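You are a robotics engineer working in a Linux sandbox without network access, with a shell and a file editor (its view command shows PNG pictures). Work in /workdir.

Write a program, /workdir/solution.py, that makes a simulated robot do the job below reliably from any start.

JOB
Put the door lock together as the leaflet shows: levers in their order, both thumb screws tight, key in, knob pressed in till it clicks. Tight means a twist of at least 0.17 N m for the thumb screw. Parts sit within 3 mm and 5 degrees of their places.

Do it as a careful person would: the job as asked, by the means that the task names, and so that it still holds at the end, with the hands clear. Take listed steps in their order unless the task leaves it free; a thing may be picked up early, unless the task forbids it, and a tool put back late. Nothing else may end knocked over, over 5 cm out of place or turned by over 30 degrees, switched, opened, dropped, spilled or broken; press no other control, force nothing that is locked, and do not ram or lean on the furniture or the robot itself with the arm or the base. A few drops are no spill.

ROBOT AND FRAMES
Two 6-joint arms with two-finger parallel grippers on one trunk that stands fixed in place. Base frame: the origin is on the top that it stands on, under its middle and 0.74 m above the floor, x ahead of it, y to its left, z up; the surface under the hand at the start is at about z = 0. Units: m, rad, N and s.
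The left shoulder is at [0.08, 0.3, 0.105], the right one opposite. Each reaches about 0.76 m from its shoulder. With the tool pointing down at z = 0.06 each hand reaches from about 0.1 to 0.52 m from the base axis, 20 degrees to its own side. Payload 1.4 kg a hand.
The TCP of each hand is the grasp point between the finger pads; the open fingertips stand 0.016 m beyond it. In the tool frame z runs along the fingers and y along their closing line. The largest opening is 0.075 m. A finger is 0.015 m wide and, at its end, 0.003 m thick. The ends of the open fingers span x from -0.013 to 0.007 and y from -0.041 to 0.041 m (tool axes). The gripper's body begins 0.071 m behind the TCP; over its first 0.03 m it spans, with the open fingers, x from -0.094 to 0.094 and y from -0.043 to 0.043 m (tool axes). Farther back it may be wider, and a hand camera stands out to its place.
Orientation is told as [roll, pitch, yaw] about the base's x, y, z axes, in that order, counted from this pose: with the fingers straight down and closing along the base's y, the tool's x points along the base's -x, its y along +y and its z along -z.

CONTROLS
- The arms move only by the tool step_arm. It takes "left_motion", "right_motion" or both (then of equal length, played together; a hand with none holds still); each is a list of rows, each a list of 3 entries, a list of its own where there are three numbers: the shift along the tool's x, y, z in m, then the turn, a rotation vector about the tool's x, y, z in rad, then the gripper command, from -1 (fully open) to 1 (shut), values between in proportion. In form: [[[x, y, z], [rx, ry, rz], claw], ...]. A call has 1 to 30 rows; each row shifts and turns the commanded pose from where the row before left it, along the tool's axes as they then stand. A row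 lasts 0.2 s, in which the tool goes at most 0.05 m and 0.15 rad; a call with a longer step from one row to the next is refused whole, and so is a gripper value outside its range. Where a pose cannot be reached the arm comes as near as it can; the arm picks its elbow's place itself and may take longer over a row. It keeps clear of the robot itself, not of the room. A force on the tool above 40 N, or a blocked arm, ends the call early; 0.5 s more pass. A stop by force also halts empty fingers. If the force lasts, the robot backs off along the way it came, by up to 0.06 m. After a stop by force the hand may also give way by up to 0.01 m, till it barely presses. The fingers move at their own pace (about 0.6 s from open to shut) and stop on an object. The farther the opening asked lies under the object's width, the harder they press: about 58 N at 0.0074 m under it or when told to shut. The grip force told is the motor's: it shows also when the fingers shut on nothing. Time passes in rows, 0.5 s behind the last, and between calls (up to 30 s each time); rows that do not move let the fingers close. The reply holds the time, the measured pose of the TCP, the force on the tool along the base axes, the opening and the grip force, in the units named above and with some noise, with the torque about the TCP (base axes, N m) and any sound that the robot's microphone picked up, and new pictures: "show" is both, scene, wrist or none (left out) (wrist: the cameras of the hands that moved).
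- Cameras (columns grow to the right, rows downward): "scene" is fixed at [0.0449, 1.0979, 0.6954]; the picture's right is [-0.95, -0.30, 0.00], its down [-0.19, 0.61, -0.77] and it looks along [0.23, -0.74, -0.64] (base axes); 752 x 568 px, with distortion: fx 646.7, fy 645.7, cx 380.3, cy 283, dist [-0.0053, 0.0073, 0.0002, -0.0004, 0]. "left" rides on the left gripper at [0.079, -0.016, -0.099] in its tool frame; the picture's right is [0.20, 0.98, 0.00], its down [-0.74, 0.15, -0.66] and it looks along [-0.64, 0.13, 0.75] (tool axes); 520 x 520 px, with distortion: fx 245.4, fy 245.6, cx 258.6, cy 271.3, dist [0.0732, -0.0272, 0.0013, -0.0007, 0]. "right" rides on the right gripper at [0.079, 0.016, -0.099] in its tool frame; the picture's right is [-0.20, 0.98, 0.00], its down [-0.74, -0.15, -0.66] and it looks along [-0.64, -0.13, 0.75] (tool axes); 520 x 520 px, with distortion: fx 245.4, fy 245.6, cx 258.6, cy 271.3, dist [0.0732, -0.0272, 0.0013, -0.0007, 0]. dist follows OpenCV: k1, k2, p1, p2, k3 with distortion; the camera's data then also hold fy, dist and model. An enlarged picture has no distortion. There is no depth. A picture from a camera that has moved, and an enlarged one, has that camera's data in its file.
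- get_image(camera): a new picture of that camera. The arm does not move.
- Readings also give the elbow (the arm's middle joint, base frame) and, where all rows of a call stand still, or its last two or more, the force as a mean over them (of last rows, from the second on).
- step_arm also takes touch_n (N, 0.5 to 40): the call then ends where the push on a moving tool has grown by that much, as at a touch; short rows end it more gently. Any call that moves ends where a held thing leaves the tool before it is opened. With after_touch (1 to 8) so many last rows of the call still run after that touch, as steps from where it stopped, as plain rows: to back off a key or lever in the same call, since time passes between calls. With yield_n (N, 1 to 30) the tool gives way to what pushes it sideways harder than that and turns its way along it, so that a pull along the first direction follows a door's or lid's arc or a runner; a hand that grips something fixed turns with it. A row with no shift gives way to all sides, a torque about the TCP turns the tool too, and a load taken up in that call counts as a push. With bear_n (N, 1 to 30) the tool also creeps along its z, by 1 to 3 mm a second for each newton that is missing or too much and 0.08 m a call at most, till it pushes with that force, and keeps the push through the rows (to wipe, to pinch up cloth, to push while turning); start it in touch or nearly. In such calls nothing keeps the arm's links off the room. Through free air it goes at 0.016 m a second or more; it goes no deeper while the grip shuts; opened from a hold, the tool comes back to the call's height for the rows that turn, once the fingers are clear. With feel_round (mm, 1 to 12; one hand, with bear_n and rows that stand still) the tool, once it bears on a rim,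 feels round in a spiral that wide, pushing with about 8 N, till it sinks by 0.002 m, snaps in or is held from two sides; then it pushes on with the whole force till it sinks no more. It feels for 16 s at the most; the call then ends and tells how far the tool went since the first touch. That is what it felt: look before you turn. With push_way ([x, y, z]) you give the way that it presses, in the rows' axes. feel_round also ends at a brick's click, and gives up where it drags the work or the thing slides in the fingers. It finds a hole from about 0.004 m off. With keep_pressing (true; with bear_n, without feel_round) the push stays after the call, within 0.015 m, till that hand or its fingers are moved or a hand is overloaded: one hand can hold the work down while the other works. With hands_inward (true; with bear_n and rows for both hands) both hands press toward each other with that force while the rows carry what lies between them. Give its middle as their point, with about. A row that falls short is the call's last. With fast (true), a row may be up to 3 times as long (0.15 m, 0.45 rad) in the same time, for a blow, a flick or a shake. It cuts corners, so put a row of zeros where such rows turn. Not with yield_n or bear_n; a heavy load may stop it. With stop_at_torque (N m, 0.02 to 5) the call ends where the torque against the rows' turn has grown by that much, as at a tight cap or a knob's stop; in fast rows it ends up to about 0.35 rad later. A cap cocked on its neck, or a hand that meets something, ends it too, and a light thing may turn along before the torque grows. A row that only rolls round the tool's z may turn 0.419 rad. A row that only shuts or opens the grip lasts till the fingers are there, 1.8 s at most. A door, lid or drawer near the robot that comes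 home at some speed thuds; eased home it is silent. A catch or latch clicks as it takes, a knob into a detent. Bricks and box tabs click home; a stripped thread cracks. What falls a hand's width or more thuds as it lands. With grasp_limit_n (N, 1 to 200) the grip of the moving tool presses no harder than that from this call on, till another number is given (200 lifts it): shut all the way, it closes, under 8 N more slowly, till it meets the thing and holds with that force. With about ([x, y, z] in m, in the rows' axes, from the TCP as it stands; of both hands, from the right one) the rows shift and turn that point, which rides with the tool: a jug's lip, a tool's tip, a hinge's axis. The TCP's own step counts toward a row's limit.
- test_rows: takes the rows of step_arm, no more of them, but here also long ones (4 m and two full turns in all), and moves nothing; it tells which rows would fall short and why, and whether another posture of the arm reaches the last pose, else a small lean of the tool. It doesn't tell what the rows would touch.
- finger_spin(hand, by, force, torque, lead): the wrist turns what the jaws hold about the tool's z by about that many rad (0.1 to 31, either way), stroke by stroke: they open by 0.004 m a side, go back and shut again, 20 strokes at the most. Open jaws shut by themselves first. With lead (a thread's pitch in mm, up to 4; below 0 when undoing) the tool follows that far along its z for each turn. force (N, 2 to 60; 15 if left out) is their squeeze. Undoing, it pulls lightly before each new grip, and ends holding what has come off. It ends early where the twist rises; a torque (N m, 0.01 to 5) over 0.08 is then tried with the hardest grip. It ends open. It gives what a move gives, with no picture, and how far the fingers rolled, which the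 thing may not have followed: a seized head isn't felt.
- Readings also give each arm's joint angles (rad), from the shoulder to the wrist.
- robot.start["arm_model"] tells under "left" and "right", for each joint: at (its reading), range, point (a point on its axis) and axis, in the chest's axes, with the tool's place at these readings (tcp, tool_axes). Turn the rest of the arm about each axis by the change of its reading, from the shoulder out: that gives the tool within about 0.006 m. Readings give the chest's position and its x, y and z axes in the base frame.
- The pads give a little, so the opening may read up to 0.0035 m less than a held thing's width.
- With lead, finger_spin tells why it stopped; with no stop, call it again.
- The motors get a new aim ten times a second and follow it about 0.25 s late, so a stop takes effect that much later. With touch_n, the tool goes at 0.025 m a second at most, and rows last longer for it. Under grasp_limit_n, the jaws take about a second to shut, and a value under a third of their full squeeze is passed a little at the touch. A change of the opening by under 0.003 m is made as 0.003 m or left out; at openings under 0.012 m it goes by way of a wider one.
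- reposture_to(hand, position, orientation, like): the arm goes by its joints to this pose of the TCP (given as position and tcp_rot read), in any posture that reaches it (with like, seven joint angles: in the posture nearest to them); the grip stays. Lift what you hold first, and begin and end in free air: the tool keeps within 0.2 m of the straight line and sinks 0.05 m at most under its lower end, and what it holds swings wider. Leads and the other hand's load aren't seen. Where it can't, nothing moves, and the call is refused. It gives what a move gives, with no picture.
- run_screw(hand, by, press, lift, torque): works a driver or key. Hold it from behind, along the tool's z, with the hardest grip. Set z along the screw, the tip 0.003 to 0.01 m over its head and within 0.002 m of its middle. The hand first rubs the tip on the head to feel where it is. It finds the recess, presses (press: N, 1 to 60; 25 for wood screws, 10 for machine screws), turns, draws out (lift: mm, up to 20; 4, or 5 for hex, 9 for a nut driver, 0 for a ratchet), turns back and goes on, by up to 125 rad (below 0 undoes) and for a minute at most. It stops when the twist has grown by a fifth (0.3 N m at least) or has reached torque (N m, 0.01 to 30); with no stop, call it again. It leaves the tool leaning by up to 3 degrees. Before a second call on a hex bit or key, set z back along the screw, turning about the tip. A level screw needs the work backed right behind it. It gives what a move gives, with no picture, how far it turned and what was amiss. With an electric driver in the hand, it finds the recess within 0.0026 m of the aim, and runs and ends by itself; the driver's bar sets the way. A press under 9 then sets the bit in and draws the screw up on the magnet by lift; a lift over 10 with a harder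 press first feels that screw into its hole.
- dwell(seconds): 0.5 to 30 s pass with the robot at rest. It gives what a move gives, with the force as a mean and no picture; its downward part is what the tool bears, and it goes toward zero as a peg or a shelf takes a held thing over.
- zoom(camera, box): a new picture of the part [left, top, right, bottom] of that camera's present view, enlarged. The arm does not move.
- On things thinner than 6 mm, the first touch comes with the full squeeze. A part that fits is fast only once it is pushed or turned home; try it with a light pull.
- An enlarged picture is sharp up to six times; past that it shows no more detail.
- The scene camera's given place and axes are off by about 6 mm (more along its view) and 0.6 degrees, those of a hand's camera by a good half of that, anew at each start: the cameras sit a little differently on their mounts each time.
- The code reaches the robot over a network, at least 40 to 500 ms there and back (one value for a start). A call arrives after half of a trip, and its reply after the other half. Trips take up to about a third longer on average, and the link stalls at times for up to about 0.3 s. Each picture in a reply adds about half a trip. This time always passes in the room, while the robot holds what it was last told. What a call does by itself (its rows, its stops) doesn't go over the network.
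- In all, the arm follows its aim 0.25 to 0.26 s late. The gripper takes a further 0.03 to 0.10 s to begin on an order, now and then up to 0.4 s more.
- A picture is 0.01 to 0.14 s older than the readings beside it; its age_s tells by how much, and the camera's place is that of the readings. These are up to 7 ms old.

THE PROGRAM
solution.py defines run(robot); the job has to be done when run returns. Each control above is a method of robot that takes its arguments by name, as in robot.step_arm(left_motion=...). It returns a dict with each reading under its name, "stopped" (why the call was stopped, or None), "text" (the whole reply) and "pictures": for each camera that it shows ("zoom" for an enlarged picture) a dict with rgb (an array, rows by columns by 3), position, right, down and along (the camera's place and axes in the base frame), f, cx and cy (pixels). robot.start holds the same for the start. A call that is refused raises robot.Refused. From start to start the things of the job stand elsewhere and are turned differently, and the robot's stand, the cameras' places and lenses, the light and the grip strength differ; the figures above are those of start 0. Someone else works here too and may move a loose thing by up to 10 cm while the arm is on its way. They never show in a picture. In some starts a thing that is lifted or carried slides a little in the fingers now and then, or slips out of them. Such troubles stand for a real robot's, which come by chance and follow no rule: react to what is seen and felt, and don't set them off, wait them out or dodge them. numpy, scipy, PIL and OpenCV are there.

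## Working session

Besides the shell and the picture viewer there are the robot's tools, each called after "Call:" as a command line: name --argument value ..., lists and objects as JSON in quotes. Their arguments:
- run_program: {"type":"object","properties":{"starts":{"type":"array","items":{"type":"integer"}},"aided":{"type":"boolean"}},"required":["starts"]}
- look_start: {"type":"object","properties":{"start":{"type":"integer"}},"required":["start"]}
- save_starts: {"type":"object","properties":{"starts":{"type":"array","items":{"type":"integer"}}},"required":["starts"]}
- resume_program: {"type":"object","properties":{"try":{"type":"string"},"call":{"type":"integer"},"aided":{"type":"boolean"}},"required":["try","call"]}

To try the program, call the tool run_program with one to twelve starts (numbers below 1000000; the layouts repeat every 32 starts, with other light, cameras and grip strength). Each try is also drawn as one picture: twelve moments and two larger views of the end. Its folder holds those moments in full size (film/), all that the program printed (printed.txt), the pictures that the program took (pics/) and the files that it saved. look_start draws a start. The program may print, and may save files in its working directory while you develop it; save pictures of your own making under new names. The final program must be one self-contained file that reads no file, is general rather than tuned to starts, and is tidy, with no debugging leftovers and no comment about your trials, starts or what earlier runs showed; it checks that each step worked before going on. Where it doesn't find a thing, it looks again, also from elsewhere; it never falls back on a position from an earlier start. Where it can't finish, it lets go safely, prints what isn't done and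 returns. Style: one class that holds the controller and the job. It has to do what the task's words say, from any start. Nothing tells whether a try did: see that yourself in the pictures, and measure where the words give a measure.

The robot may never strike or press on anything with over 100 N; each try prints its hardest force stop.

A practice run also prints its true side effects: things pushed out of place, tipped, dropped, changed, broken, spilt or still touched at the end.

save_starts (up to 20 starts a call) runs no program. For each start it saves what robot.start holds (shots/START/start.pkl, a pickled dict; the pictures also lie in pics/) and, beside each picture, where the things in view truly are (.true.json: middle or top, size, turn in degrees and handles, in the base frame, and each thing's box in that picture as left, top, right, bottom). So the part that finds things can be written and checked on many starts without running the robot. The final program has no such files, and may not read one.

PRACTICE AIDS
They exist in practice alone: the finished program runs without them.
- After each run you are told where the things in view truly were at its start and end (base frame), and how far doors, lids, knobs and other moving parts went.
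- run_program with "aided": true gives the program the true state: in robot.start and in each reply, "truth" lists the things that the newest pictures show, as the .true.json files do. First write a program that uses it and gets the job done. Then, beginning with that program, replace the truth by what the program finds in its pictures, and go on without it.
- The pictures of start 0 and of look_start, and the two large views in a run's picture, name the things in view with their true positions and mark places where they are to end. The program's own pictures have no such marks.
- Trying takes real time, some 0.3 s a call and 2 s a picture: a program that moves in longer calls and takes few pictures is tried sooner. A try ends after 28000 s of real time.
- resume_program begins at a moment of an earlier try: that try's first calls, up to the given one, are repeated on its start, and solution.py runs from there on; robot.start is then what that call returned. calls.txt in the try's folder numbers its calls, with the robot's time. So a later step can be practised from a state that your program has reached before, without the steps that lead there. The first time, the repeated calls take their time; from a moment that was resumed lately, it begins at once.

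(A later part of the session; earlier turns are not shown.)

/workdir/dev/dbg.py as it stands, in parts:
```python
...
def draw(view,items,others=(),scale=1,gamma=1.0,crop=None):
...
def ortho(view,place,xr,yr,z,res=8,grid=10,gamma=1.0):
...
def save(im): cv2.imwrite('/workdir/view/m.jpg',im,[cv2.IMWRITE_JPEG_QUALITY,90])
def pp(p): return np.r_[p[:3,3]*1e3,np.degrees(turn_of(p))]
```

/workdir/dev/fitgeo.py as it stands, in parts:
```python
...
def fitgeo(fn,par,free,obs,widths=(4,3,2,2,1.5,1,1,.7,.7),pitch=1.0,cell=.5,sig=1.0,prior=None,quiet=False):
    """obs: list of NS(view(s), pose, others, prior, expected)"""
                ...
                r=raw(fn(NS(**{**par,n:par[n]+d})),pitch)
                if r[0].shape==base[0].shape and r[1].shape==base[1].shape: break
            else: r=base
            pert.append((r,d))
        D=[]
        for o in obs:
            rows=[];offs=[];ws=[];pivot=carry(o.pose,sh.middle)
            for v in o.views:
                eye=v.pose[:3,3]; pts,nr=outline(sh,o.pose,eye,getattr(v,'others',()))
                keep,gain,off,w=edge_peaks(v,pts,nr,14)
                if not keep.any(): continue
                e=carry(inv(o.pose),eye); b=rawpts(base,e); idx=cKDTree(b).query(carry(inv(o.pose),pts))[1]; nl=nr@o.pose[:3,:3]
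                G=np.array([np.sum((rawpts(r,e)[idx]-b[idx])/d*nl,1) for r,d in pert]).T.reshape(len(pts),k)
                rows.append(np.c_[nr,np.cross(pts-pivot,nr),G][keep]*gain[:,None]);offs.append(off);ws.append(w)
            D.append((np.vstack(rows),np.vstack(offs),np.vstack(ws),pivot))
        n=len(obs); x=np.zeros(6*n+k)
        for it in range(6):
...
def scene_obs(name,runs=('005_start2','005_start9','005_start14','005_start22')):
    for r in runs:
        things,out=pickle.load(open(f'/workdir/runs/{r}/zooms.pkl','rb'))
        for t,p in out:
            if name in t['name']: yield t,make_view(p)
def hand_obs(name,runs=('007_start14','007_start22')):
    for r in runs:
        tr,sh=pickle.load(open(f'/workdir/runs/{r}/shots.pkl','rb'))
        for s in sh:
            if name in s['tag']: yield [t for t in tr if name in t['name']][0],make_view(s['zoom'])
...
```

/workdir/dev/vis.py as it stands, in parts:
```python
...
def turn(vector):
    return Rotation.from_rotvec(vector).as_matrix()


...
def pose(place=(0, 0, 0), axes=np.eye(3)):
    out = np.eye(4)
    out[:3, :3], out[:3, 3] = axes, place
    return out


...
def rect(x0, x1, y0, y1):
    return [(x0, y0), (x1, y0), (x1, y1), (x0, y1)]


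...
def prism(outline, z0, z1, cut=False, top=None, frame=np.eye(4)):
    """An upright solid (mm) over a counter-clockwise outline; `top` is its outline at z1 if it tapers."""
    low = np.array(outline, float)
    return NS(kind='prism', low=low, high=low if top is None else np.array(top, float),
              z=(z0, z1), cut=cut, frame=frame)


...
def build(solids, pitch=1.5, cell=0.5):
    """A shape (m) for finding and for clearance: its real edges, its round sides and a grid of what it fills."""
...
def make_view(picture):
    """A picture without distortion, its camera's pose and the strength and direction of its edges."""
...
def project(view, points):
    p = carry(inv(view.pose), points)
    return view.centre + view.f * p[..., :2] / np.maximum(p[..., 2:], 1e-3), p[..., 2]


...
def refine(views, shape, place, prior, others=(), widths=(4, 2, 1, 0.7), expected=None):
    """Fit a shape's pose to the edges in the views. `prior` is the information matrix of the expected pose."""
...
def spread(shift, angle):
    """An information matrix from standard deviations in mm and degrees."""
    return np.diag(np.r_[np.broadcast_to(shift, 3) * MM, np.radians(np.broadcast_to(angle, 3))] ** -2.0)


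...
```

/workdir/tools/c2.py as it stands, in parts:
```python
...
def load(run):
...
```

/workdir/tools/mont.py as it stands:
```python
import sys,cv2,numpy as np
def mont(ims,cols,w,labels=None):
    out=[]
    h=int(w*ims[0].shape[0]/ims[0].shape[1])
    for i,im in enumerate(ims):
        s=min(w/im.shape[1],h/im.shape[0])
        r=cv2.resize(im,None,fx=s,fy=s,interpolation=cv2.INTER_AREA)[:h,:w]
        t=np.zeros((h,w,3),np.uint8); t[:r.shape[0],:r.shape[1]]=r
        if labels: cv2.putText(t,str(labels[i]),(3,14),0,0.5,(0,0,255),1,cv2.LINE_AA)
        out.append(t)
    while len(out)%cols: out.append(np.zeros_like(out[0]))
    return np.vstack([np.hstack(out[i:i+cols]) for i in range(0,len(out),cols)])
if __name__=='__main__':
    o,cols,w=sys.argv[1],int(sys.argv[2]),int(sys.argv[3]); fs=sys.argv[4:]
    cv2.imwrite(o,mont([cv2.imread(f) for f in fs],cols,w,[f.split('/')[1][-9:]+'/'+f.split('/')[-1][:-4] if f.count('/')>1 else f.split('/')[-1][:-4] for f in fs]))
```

View /workdir/view/m.jpg

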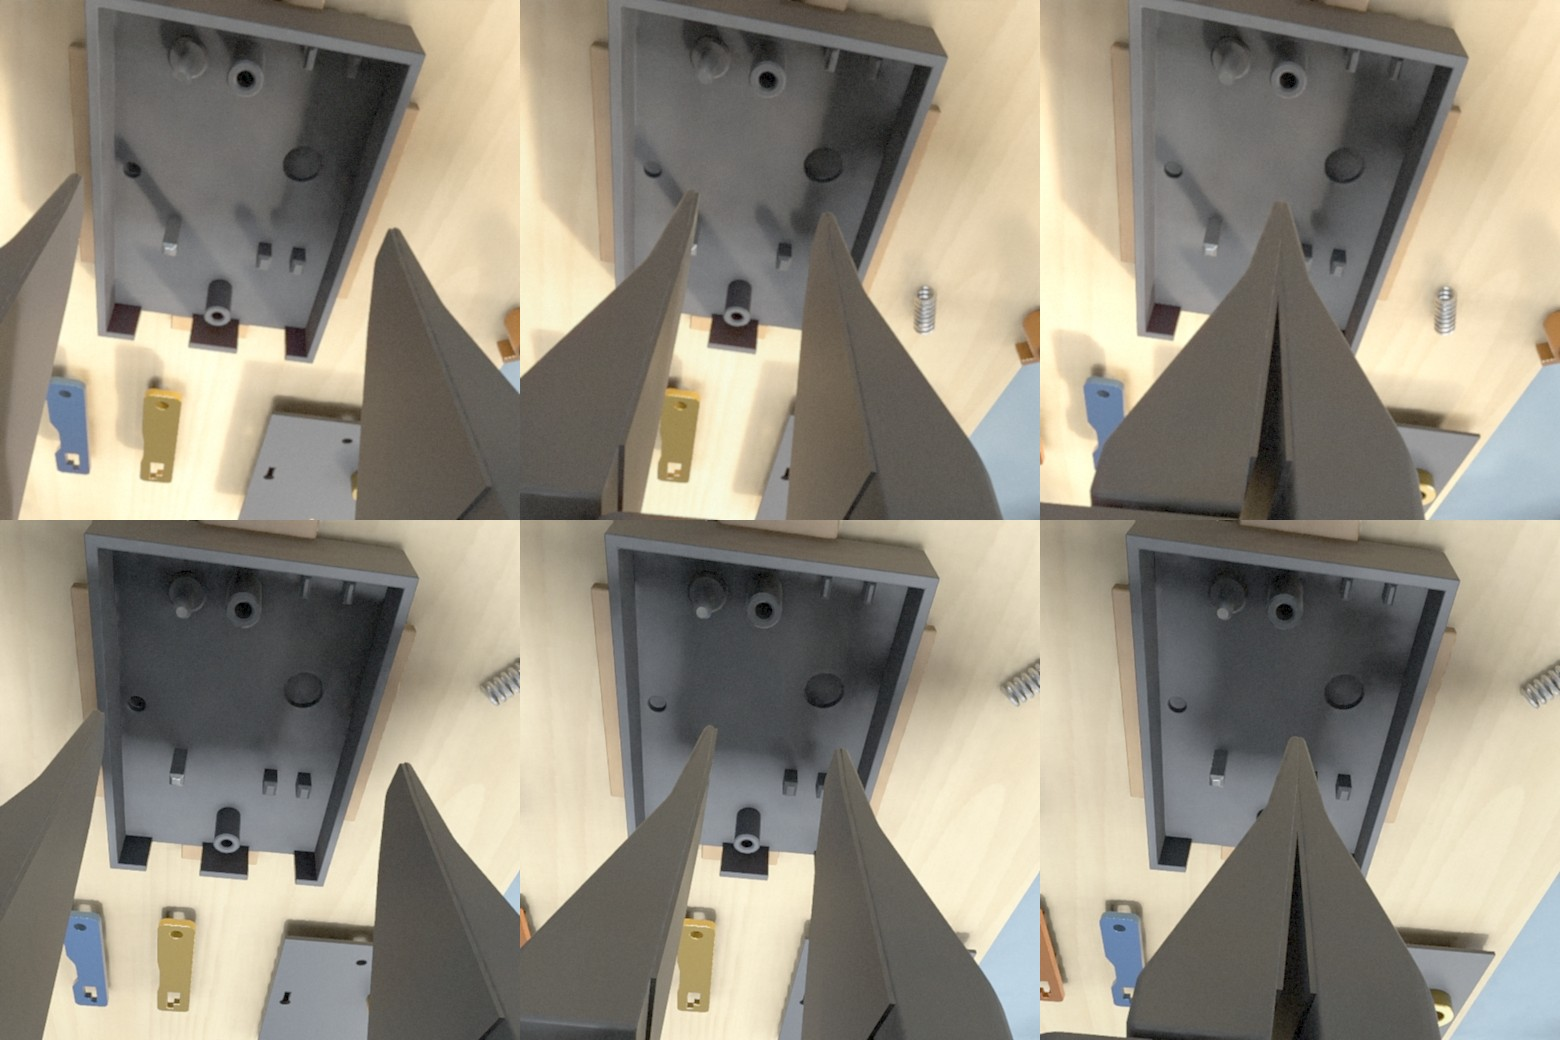

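```bash
cd /workdir && sed -i "s/eye=v.pose\[:3,3\]; pts,nr=outline(sh,o.pose,eye,getattr(v,'others',()))/eye=v.pose[:3,3]; pts,nr=outline(sh,o.pose,eye,getattr(v,'others',()))\n                if hasattr(v,'only'): m=v.only(pts); pts,nr=pts[m],nr[m]/" dev/fitgeo.py && cat > tools/g_finger.py <<'EOF'
import sys,copy; sys.path.insert(0,'/workdir/dev')
from fitgeo import *
u,_,v=np.linalg.svd(np.array([[0.20277,-0.73856,-0.64298],[0.97923,0.15316,0.13287],[0.00034,-0.65657,0.75427]])); MOUNT=pose((.0791,-.0163,-.0996),u@v)
def fn(p):
    L=[(p.z0,p.b0,p.f0,p.i0,p.o0),(p.z1,p.b1,p.f1,p.i1,p.o1),(p.z2,p.b2,p.f2,p.i2,p.o2)]
    S=[]
    for s in (1,-1):
        r=lambda l:rect(l[1],l[2],*sorted((s*(37.5+l[3]),s*(37.5+l[4]))))
        S+=[prism(r(b),b[0],a[0],top=r(a)) for a,b in zip(L,L[1:])]
    return S
par=dict(z0=16,b0=-4,f0=6.5,i0=0,o0=2.2,z1=-8,b1=-25,f1=7,i1=.7,o1=7.5,z2=-40,b2=-55,f2=7,i2=2,o2=20)
sh=build(fn(NS(**par)),1.,.5); obs=[]
def tv(p):
    v=make_view(p); v.pose=MOUNT.copy(); return v
for i in range(32):
    st=pickle.load(open(f'shots/{i}/start.pkl','rb')); v=tv(st['pictures']['left']); v.only=lambda p:p[:,2]>-.036
    f=max((refine([v],sh,pose(d),spread(4,.35),widths=(6,4,3,2,1),expected=np.eye(4)) for d in [(0,0,0),(.003,0,0),(-.003,0,0),(0,.003,0),(0,-.003,0)]),key=lambda f:f.score)
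    obs.append(NS(views=[v],pose=f.pose,prior=spread(3,.35),expected=np.eye(4),score=f.score))
for run,k in (('011_start2',2),('011_start9',9)):
    st,C,shots=pickle.load(open(f'runs/{run}/shots.pkl','rb')); V=[]
    for s in [s for s in shots if s['tag']=='claw'][:4]:
        for sg in (1,-1):
            v=tv(s['zoom']); v.pose[1,3]+=sg*(.075-s['r']['left_finger_gap'])/2; v.only=lambda p,sg=sg:(p[:,1]*sg>0)&(p[:,2]>-.036); V.append(v)
    obs[k].views+=V
print(np.round([o.score for o in obs],2))
par,sh=fitgeo(fn,par,[k for k in par if k not in('z0','i0','z2')],obs,sig=2.,widths=(4,3,3,2,2,1.5,1,1,.7,.7))
P=np.array([pp(o.pose) for o in obs]); print(P.mean(0),P.std(0)); print(P[[2,9]])
pickle.dump(par,open('view/finger_par.pkl','wb'))
save(mont([draw(obs[k].views[i],[(sh,obs[k].pose)],scale=1.5,gamma=.55) for k,i in ((2,1),(9,7))],2,700))
EOF
python tools/g_finger.py
```

```text
[0.4  0.44 0.4  0.36 0.33 0.38 0.37 0.36 0.4  0.36 0.31 0.44 0.38 0.41 0.4  0.35 0.35 0.34 0.39 0.37 0.38 0.42 0.41 0.4  0.32 0.38 0.38 0.45 0.33 0.37 0.36 0.41]
scores [0.73 0.8  0.61 0.65 0.6  0.67 0.68 0.67 0.72 0.64 0.61 0.77 0.67 0.76 0.72 0.6  0.67 0.68 0.72 0.72 0.76 0.8  0.8  0.78 0.55 0.71 0.55 0.82 0.61 0.64 0.62 0.76]
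b0=-5.65(0.5), f0=5.72(0.4), o0=2.90, z1=-11.05(0.2), b1=-29.16(0.5), f1=6.30(0.4), i1=0.76, o1=7.29, b2=-54.34(0.5), f2=6.64(0.5), i2=2.54, o2=19.02(0.1)
[-0.48 -0.21 -1.18  0.09  0.04  0.08] [2.53 2.57 2.65 0.14 0.13 0.16]
[[-0.7  -5.83 -0.92  0.13  0.16 -0.18]
 [-4.98 -1.09  0.09  0.01  0.02 -0.09]]
```

View /workdir/view/m.jpg

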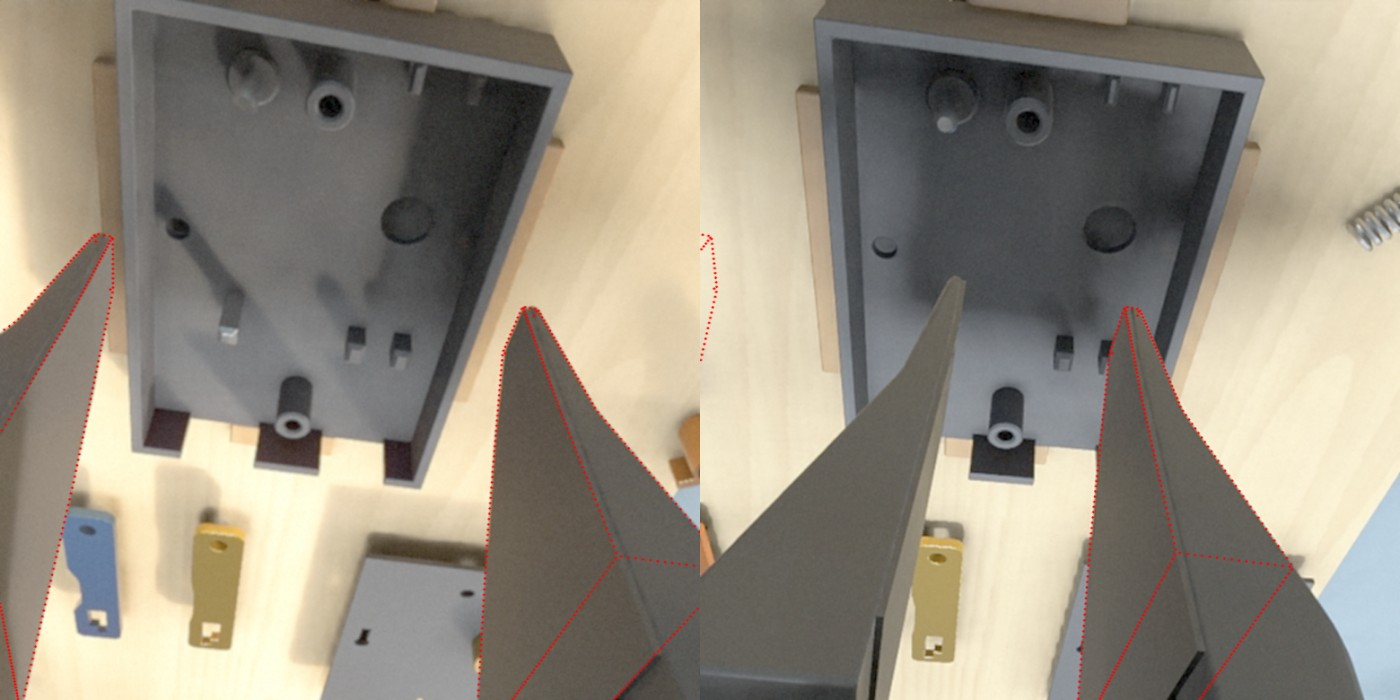

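```bash
cd /workdir && grep -A34 "leaflet" view/summ.txt | head -34 | cut -c1-80 | awk '{printf "%s %s %s %s | ", $1,$2,$3,$8} END {print ""}'; cat > tools/leaf.py <<'EOF'
import sys,json,glob; sys.path.insert(0,'/workdir/dev')
from dbg import *
ims=[];lab=[]
for i in range(32):
    st=pickle.load(open(f'shots/{i}/start.pkl','rb')); T=[]
    for f in glob.glob(f'shots/{i}/**/*true.json',recursive=True):
        d=json.load(open(f)); T+=d if isinstance(d,list) else d.get('things',[])
    L=[t for t in T if 'leaflet' in t['name']]
    if not L: print('none',i); continue
    t=L[0]; v=make_view(st['pictures']['scene'])
    P=pose((*t['centre'][:2],0),turn(Z*np.radians(t['yaw'])))@pose((0,-.0965,0),turn(X*np.radians(63)))
    im=ortho(v,P,(-220,220),(-10,310),0,res=.6,grid=1000); ims.append(im); lab.append(i)
save(mont(ims,6,264,lab))
EOF
python tools/leaf.py
```

```text
door lock leaflet  | 0 [0.6, 0.55, -90.0 | 3 [0.607, 0.54, -92.0 | 4 [0.607, 0.544, -89.0 | 5 [0.6, 0.55, -90.0 | 6 [0.606, 0.547, -89.0 | 7 [0.61, 0.516, -91.0 | 8 [0.608, 0.564, -91.0 | 9 [0.608, 0.495, -91.0 | 10 [0.6, 0.55, -90.0 | 12 [0.6, 0.55, -90.0 | 13 [0.612, 0.578, -90.0 | 14 [0.611, 0.533, -88.0 | 15 [0.611, 0.503, -88.0 | 16 [0.614, 0.542, -91.0 | 17 [0.614, 0.55, -91.0 | 18 [0.605, 0.577, -89.0 | 19 [0.662, 0.513, -89.0 | 20 [0.6, 0.55, -90.0 | 21 [0.603, 0.592, -90.0 | 22 [0.614, 0.543, -90.0 | 23 [0.609, 0.569, -92.0 | 24 [0.604, 0.526, -89.0 | 25 [0.611, 0.573, -88.0 | 26 [0.609, 0.562, -91.0 | 28 [0.608, 0.529, -89.0 | 29 [0.613, 0.549, -90.0 | 30 [0.616, 0.545, -90.0 | 31 [0.606, 0.564, -89.0 | 
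none 1
none 2
none 11
none 27
```

View /workdir/view/m.jpg

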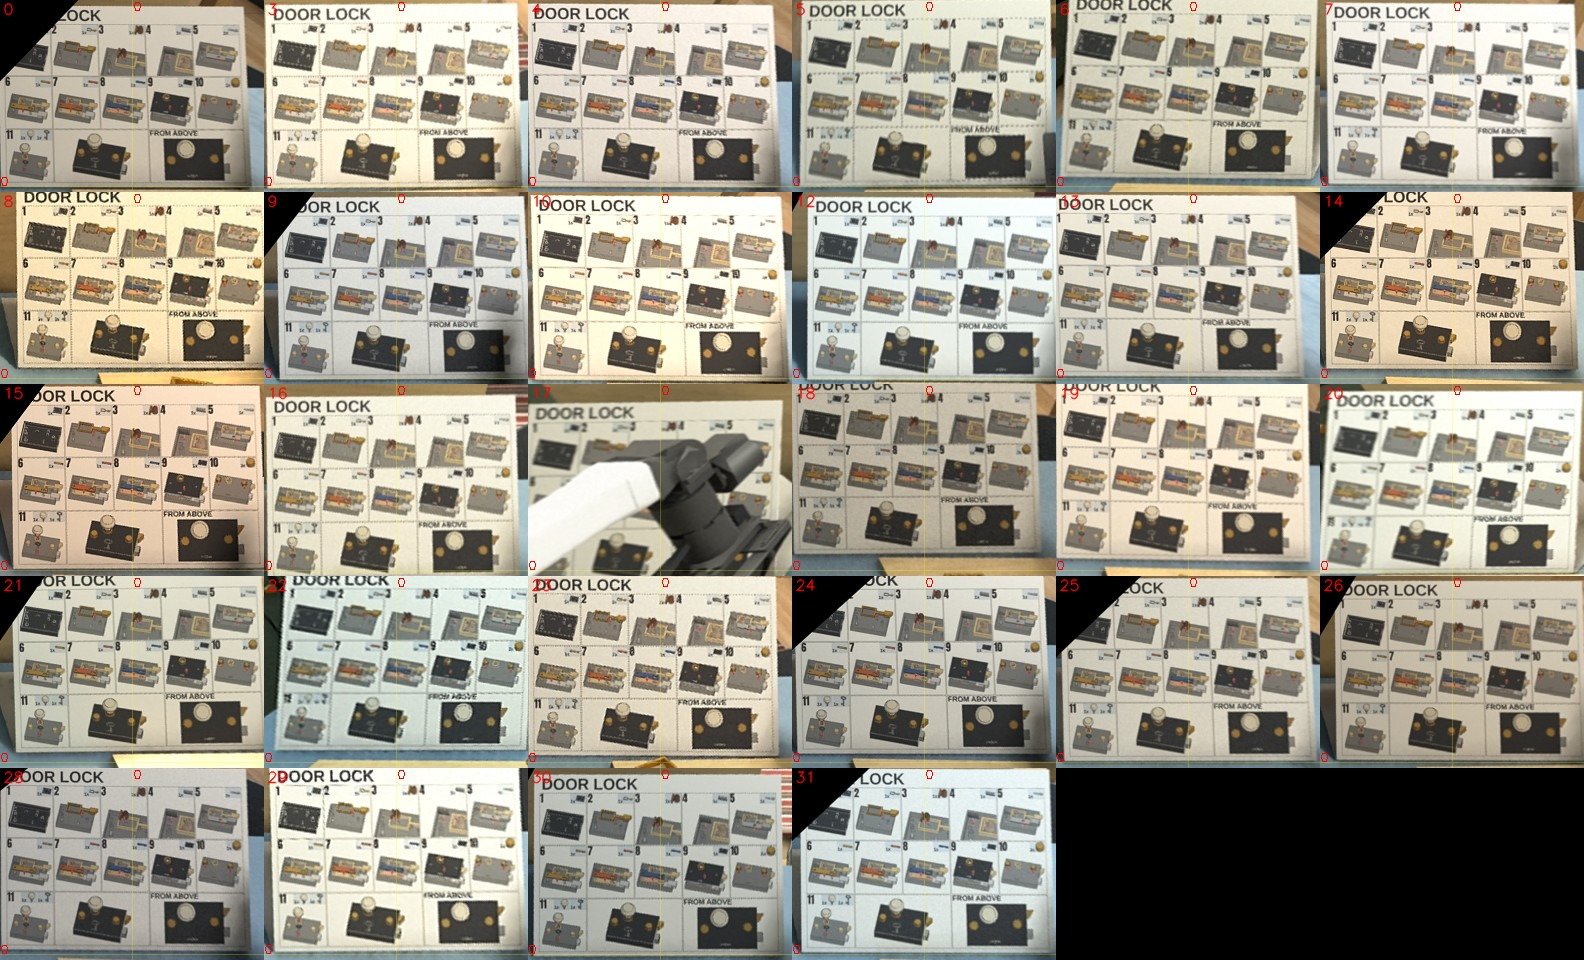

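```bash
cd /workdir
python - <<'EOF'
import sys; sys.path.insert(0,'/workdir/dev')
from fitgeo import *
ims=[]
for n in ('spring','key'):
    O=list(hand_obs(n))+list(scene_obs(n)); print(n,len(O))
    for t,v in O[:4]:
        px,d=project(v,np.array(t['centre'])); h=int(v.f*(.03 if n=='spring' else .06)/d); print(round(float(v.f/d/1e3),1),end=' ')
        ims.append(cv2.getRectSubPix(v.rgb[...,::-1].copy(),(2*h,2*h),tuple(px)))
ims=[cv2.resize(i,(390,390),interpolation=cv2.INTER_CUBIC) for i in ims]
save(mont(ims,4,390))
EOF
```

```text
spring 9
7.1 7.1 6.9 7.1 key 10
4.6 4.6 4.4 4.5 
```

View /workdir/view/m.jpg

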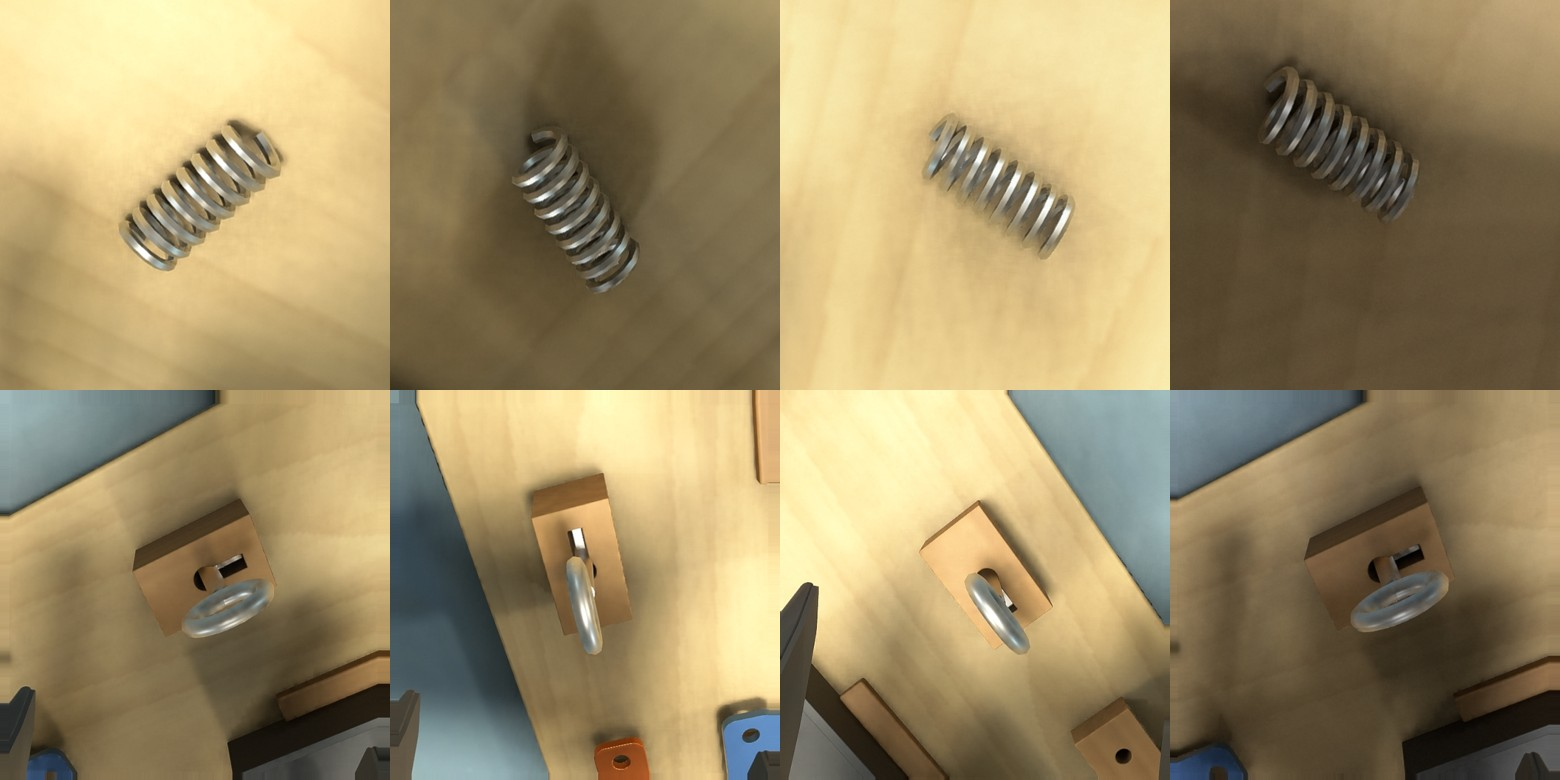

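```bash
cd /workdir && ls runs/013_start2 runs/013_start2/film | head -30; sed -n 3,6p runs/013_start2/calls.txt | cut -c1-300; cat tools/parts.py | head -5; grep -A33 "^door knob" view/summ.txt | cut -c1-90 | awk 'NR>1{printf "%s:%s%s%s y%s t%s | ", $1,$2,$3,$4,$8,$9} END {print ""}'
```

```text
runs/013_start2:
calls.txt
film
film.png
fits.pkl
pics
printed.txt
shots.pkl
solution.py

runs/013_start2/film:
00_0s.png
01_19s.png
02_37s.png
03_59s.png
04_81s.png
05_105s.png
06_130s.png
07_155s.png
08_185s.png
09_222s.png
10_259s.png
11_288s.png
3 6.8 s zoom
4 9.2 s step_arm
5 9.3 s zoom
6 11.7 s step_arm
import sys,pickle,cv2,numpy as np
sys.path.insert(0,'tools'); from mont import mont
names=sys.argv[1].split(','); half=int(sys.argv[2]); w=int(sys.argv[3])
ims=[];lab=[]
for n in names:
0:[0.335,0.558,0.028] y-87.0 t75 | 1:[0.357,0.66,0.02] y-62.0 t84 | 2:[0.332,0.602,0.027] y-128.0 t73 | 3:[0.314,0.618,0.027] y-4.0 t73 | 4:[0.302,0.555,0.027] y-92.0 t73 | 5:[0.37,0.649,0.024] y131.0 t92 | 6:[0.345,0.632,0.028] y146.0 t74 | 7:[0.317,0.607,0.027] y-112.0 t73 | 8:[0.308,0.603,0.027] y91.0 t73 | 9:[0.311,0.662,0.02] y-88.0 t84 | 10:[0.311,0.616,0.027] y43.0 t73 | 11:[0.343,0.604,0.027] y98.0 t73 | 12:[0.294,0.703,0.016] y67.0 t75 | 13:[0.323,0.569,0.027] y-51.0 t73 | 14:[0.372,0.62,0.027] y93.0 t73 | 15:[0.374,0.608,0.027] y-79.0 t73 | 16:[0.338,0.65,0.025] y26.0 t69 | 18:[0.355,0.663,0.02] y-55.0 t84 | 19:[0.428,0.626,0.027] y-112.0 t75 | 20:[0.372,0.759,0.016] y-75.0 t74 | 21:[0.392,0.644,0.024] y8.0 t92 | 22:[0.315,0.668,0.02] y-70.0 t84 | 23:[0.312,0.584,0.028] y-105.0 t74 | 24:[0.337,0.712,0.016] y178.0 t74 | 25:[0.379,0.616,0.028] y0.0 t74 | 26:[0.351,0.693,0.015] y-43.0 t73 | 27:[0.336,0.642,0.024] y149.0 t92 | 28:[0.292,0.615,0.027] y-128.0 t73 | 29:[0.357,0.659,0.022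] y31.0 t63 | 30:[0.319,0.572,0.027] y-56.0 t73 | 31:[0.332,0.623,0.027] y-124.0 t73 | lock:case32 y t | 0:[0.33,0.25,0.026] y-90.0 t0 | 
```

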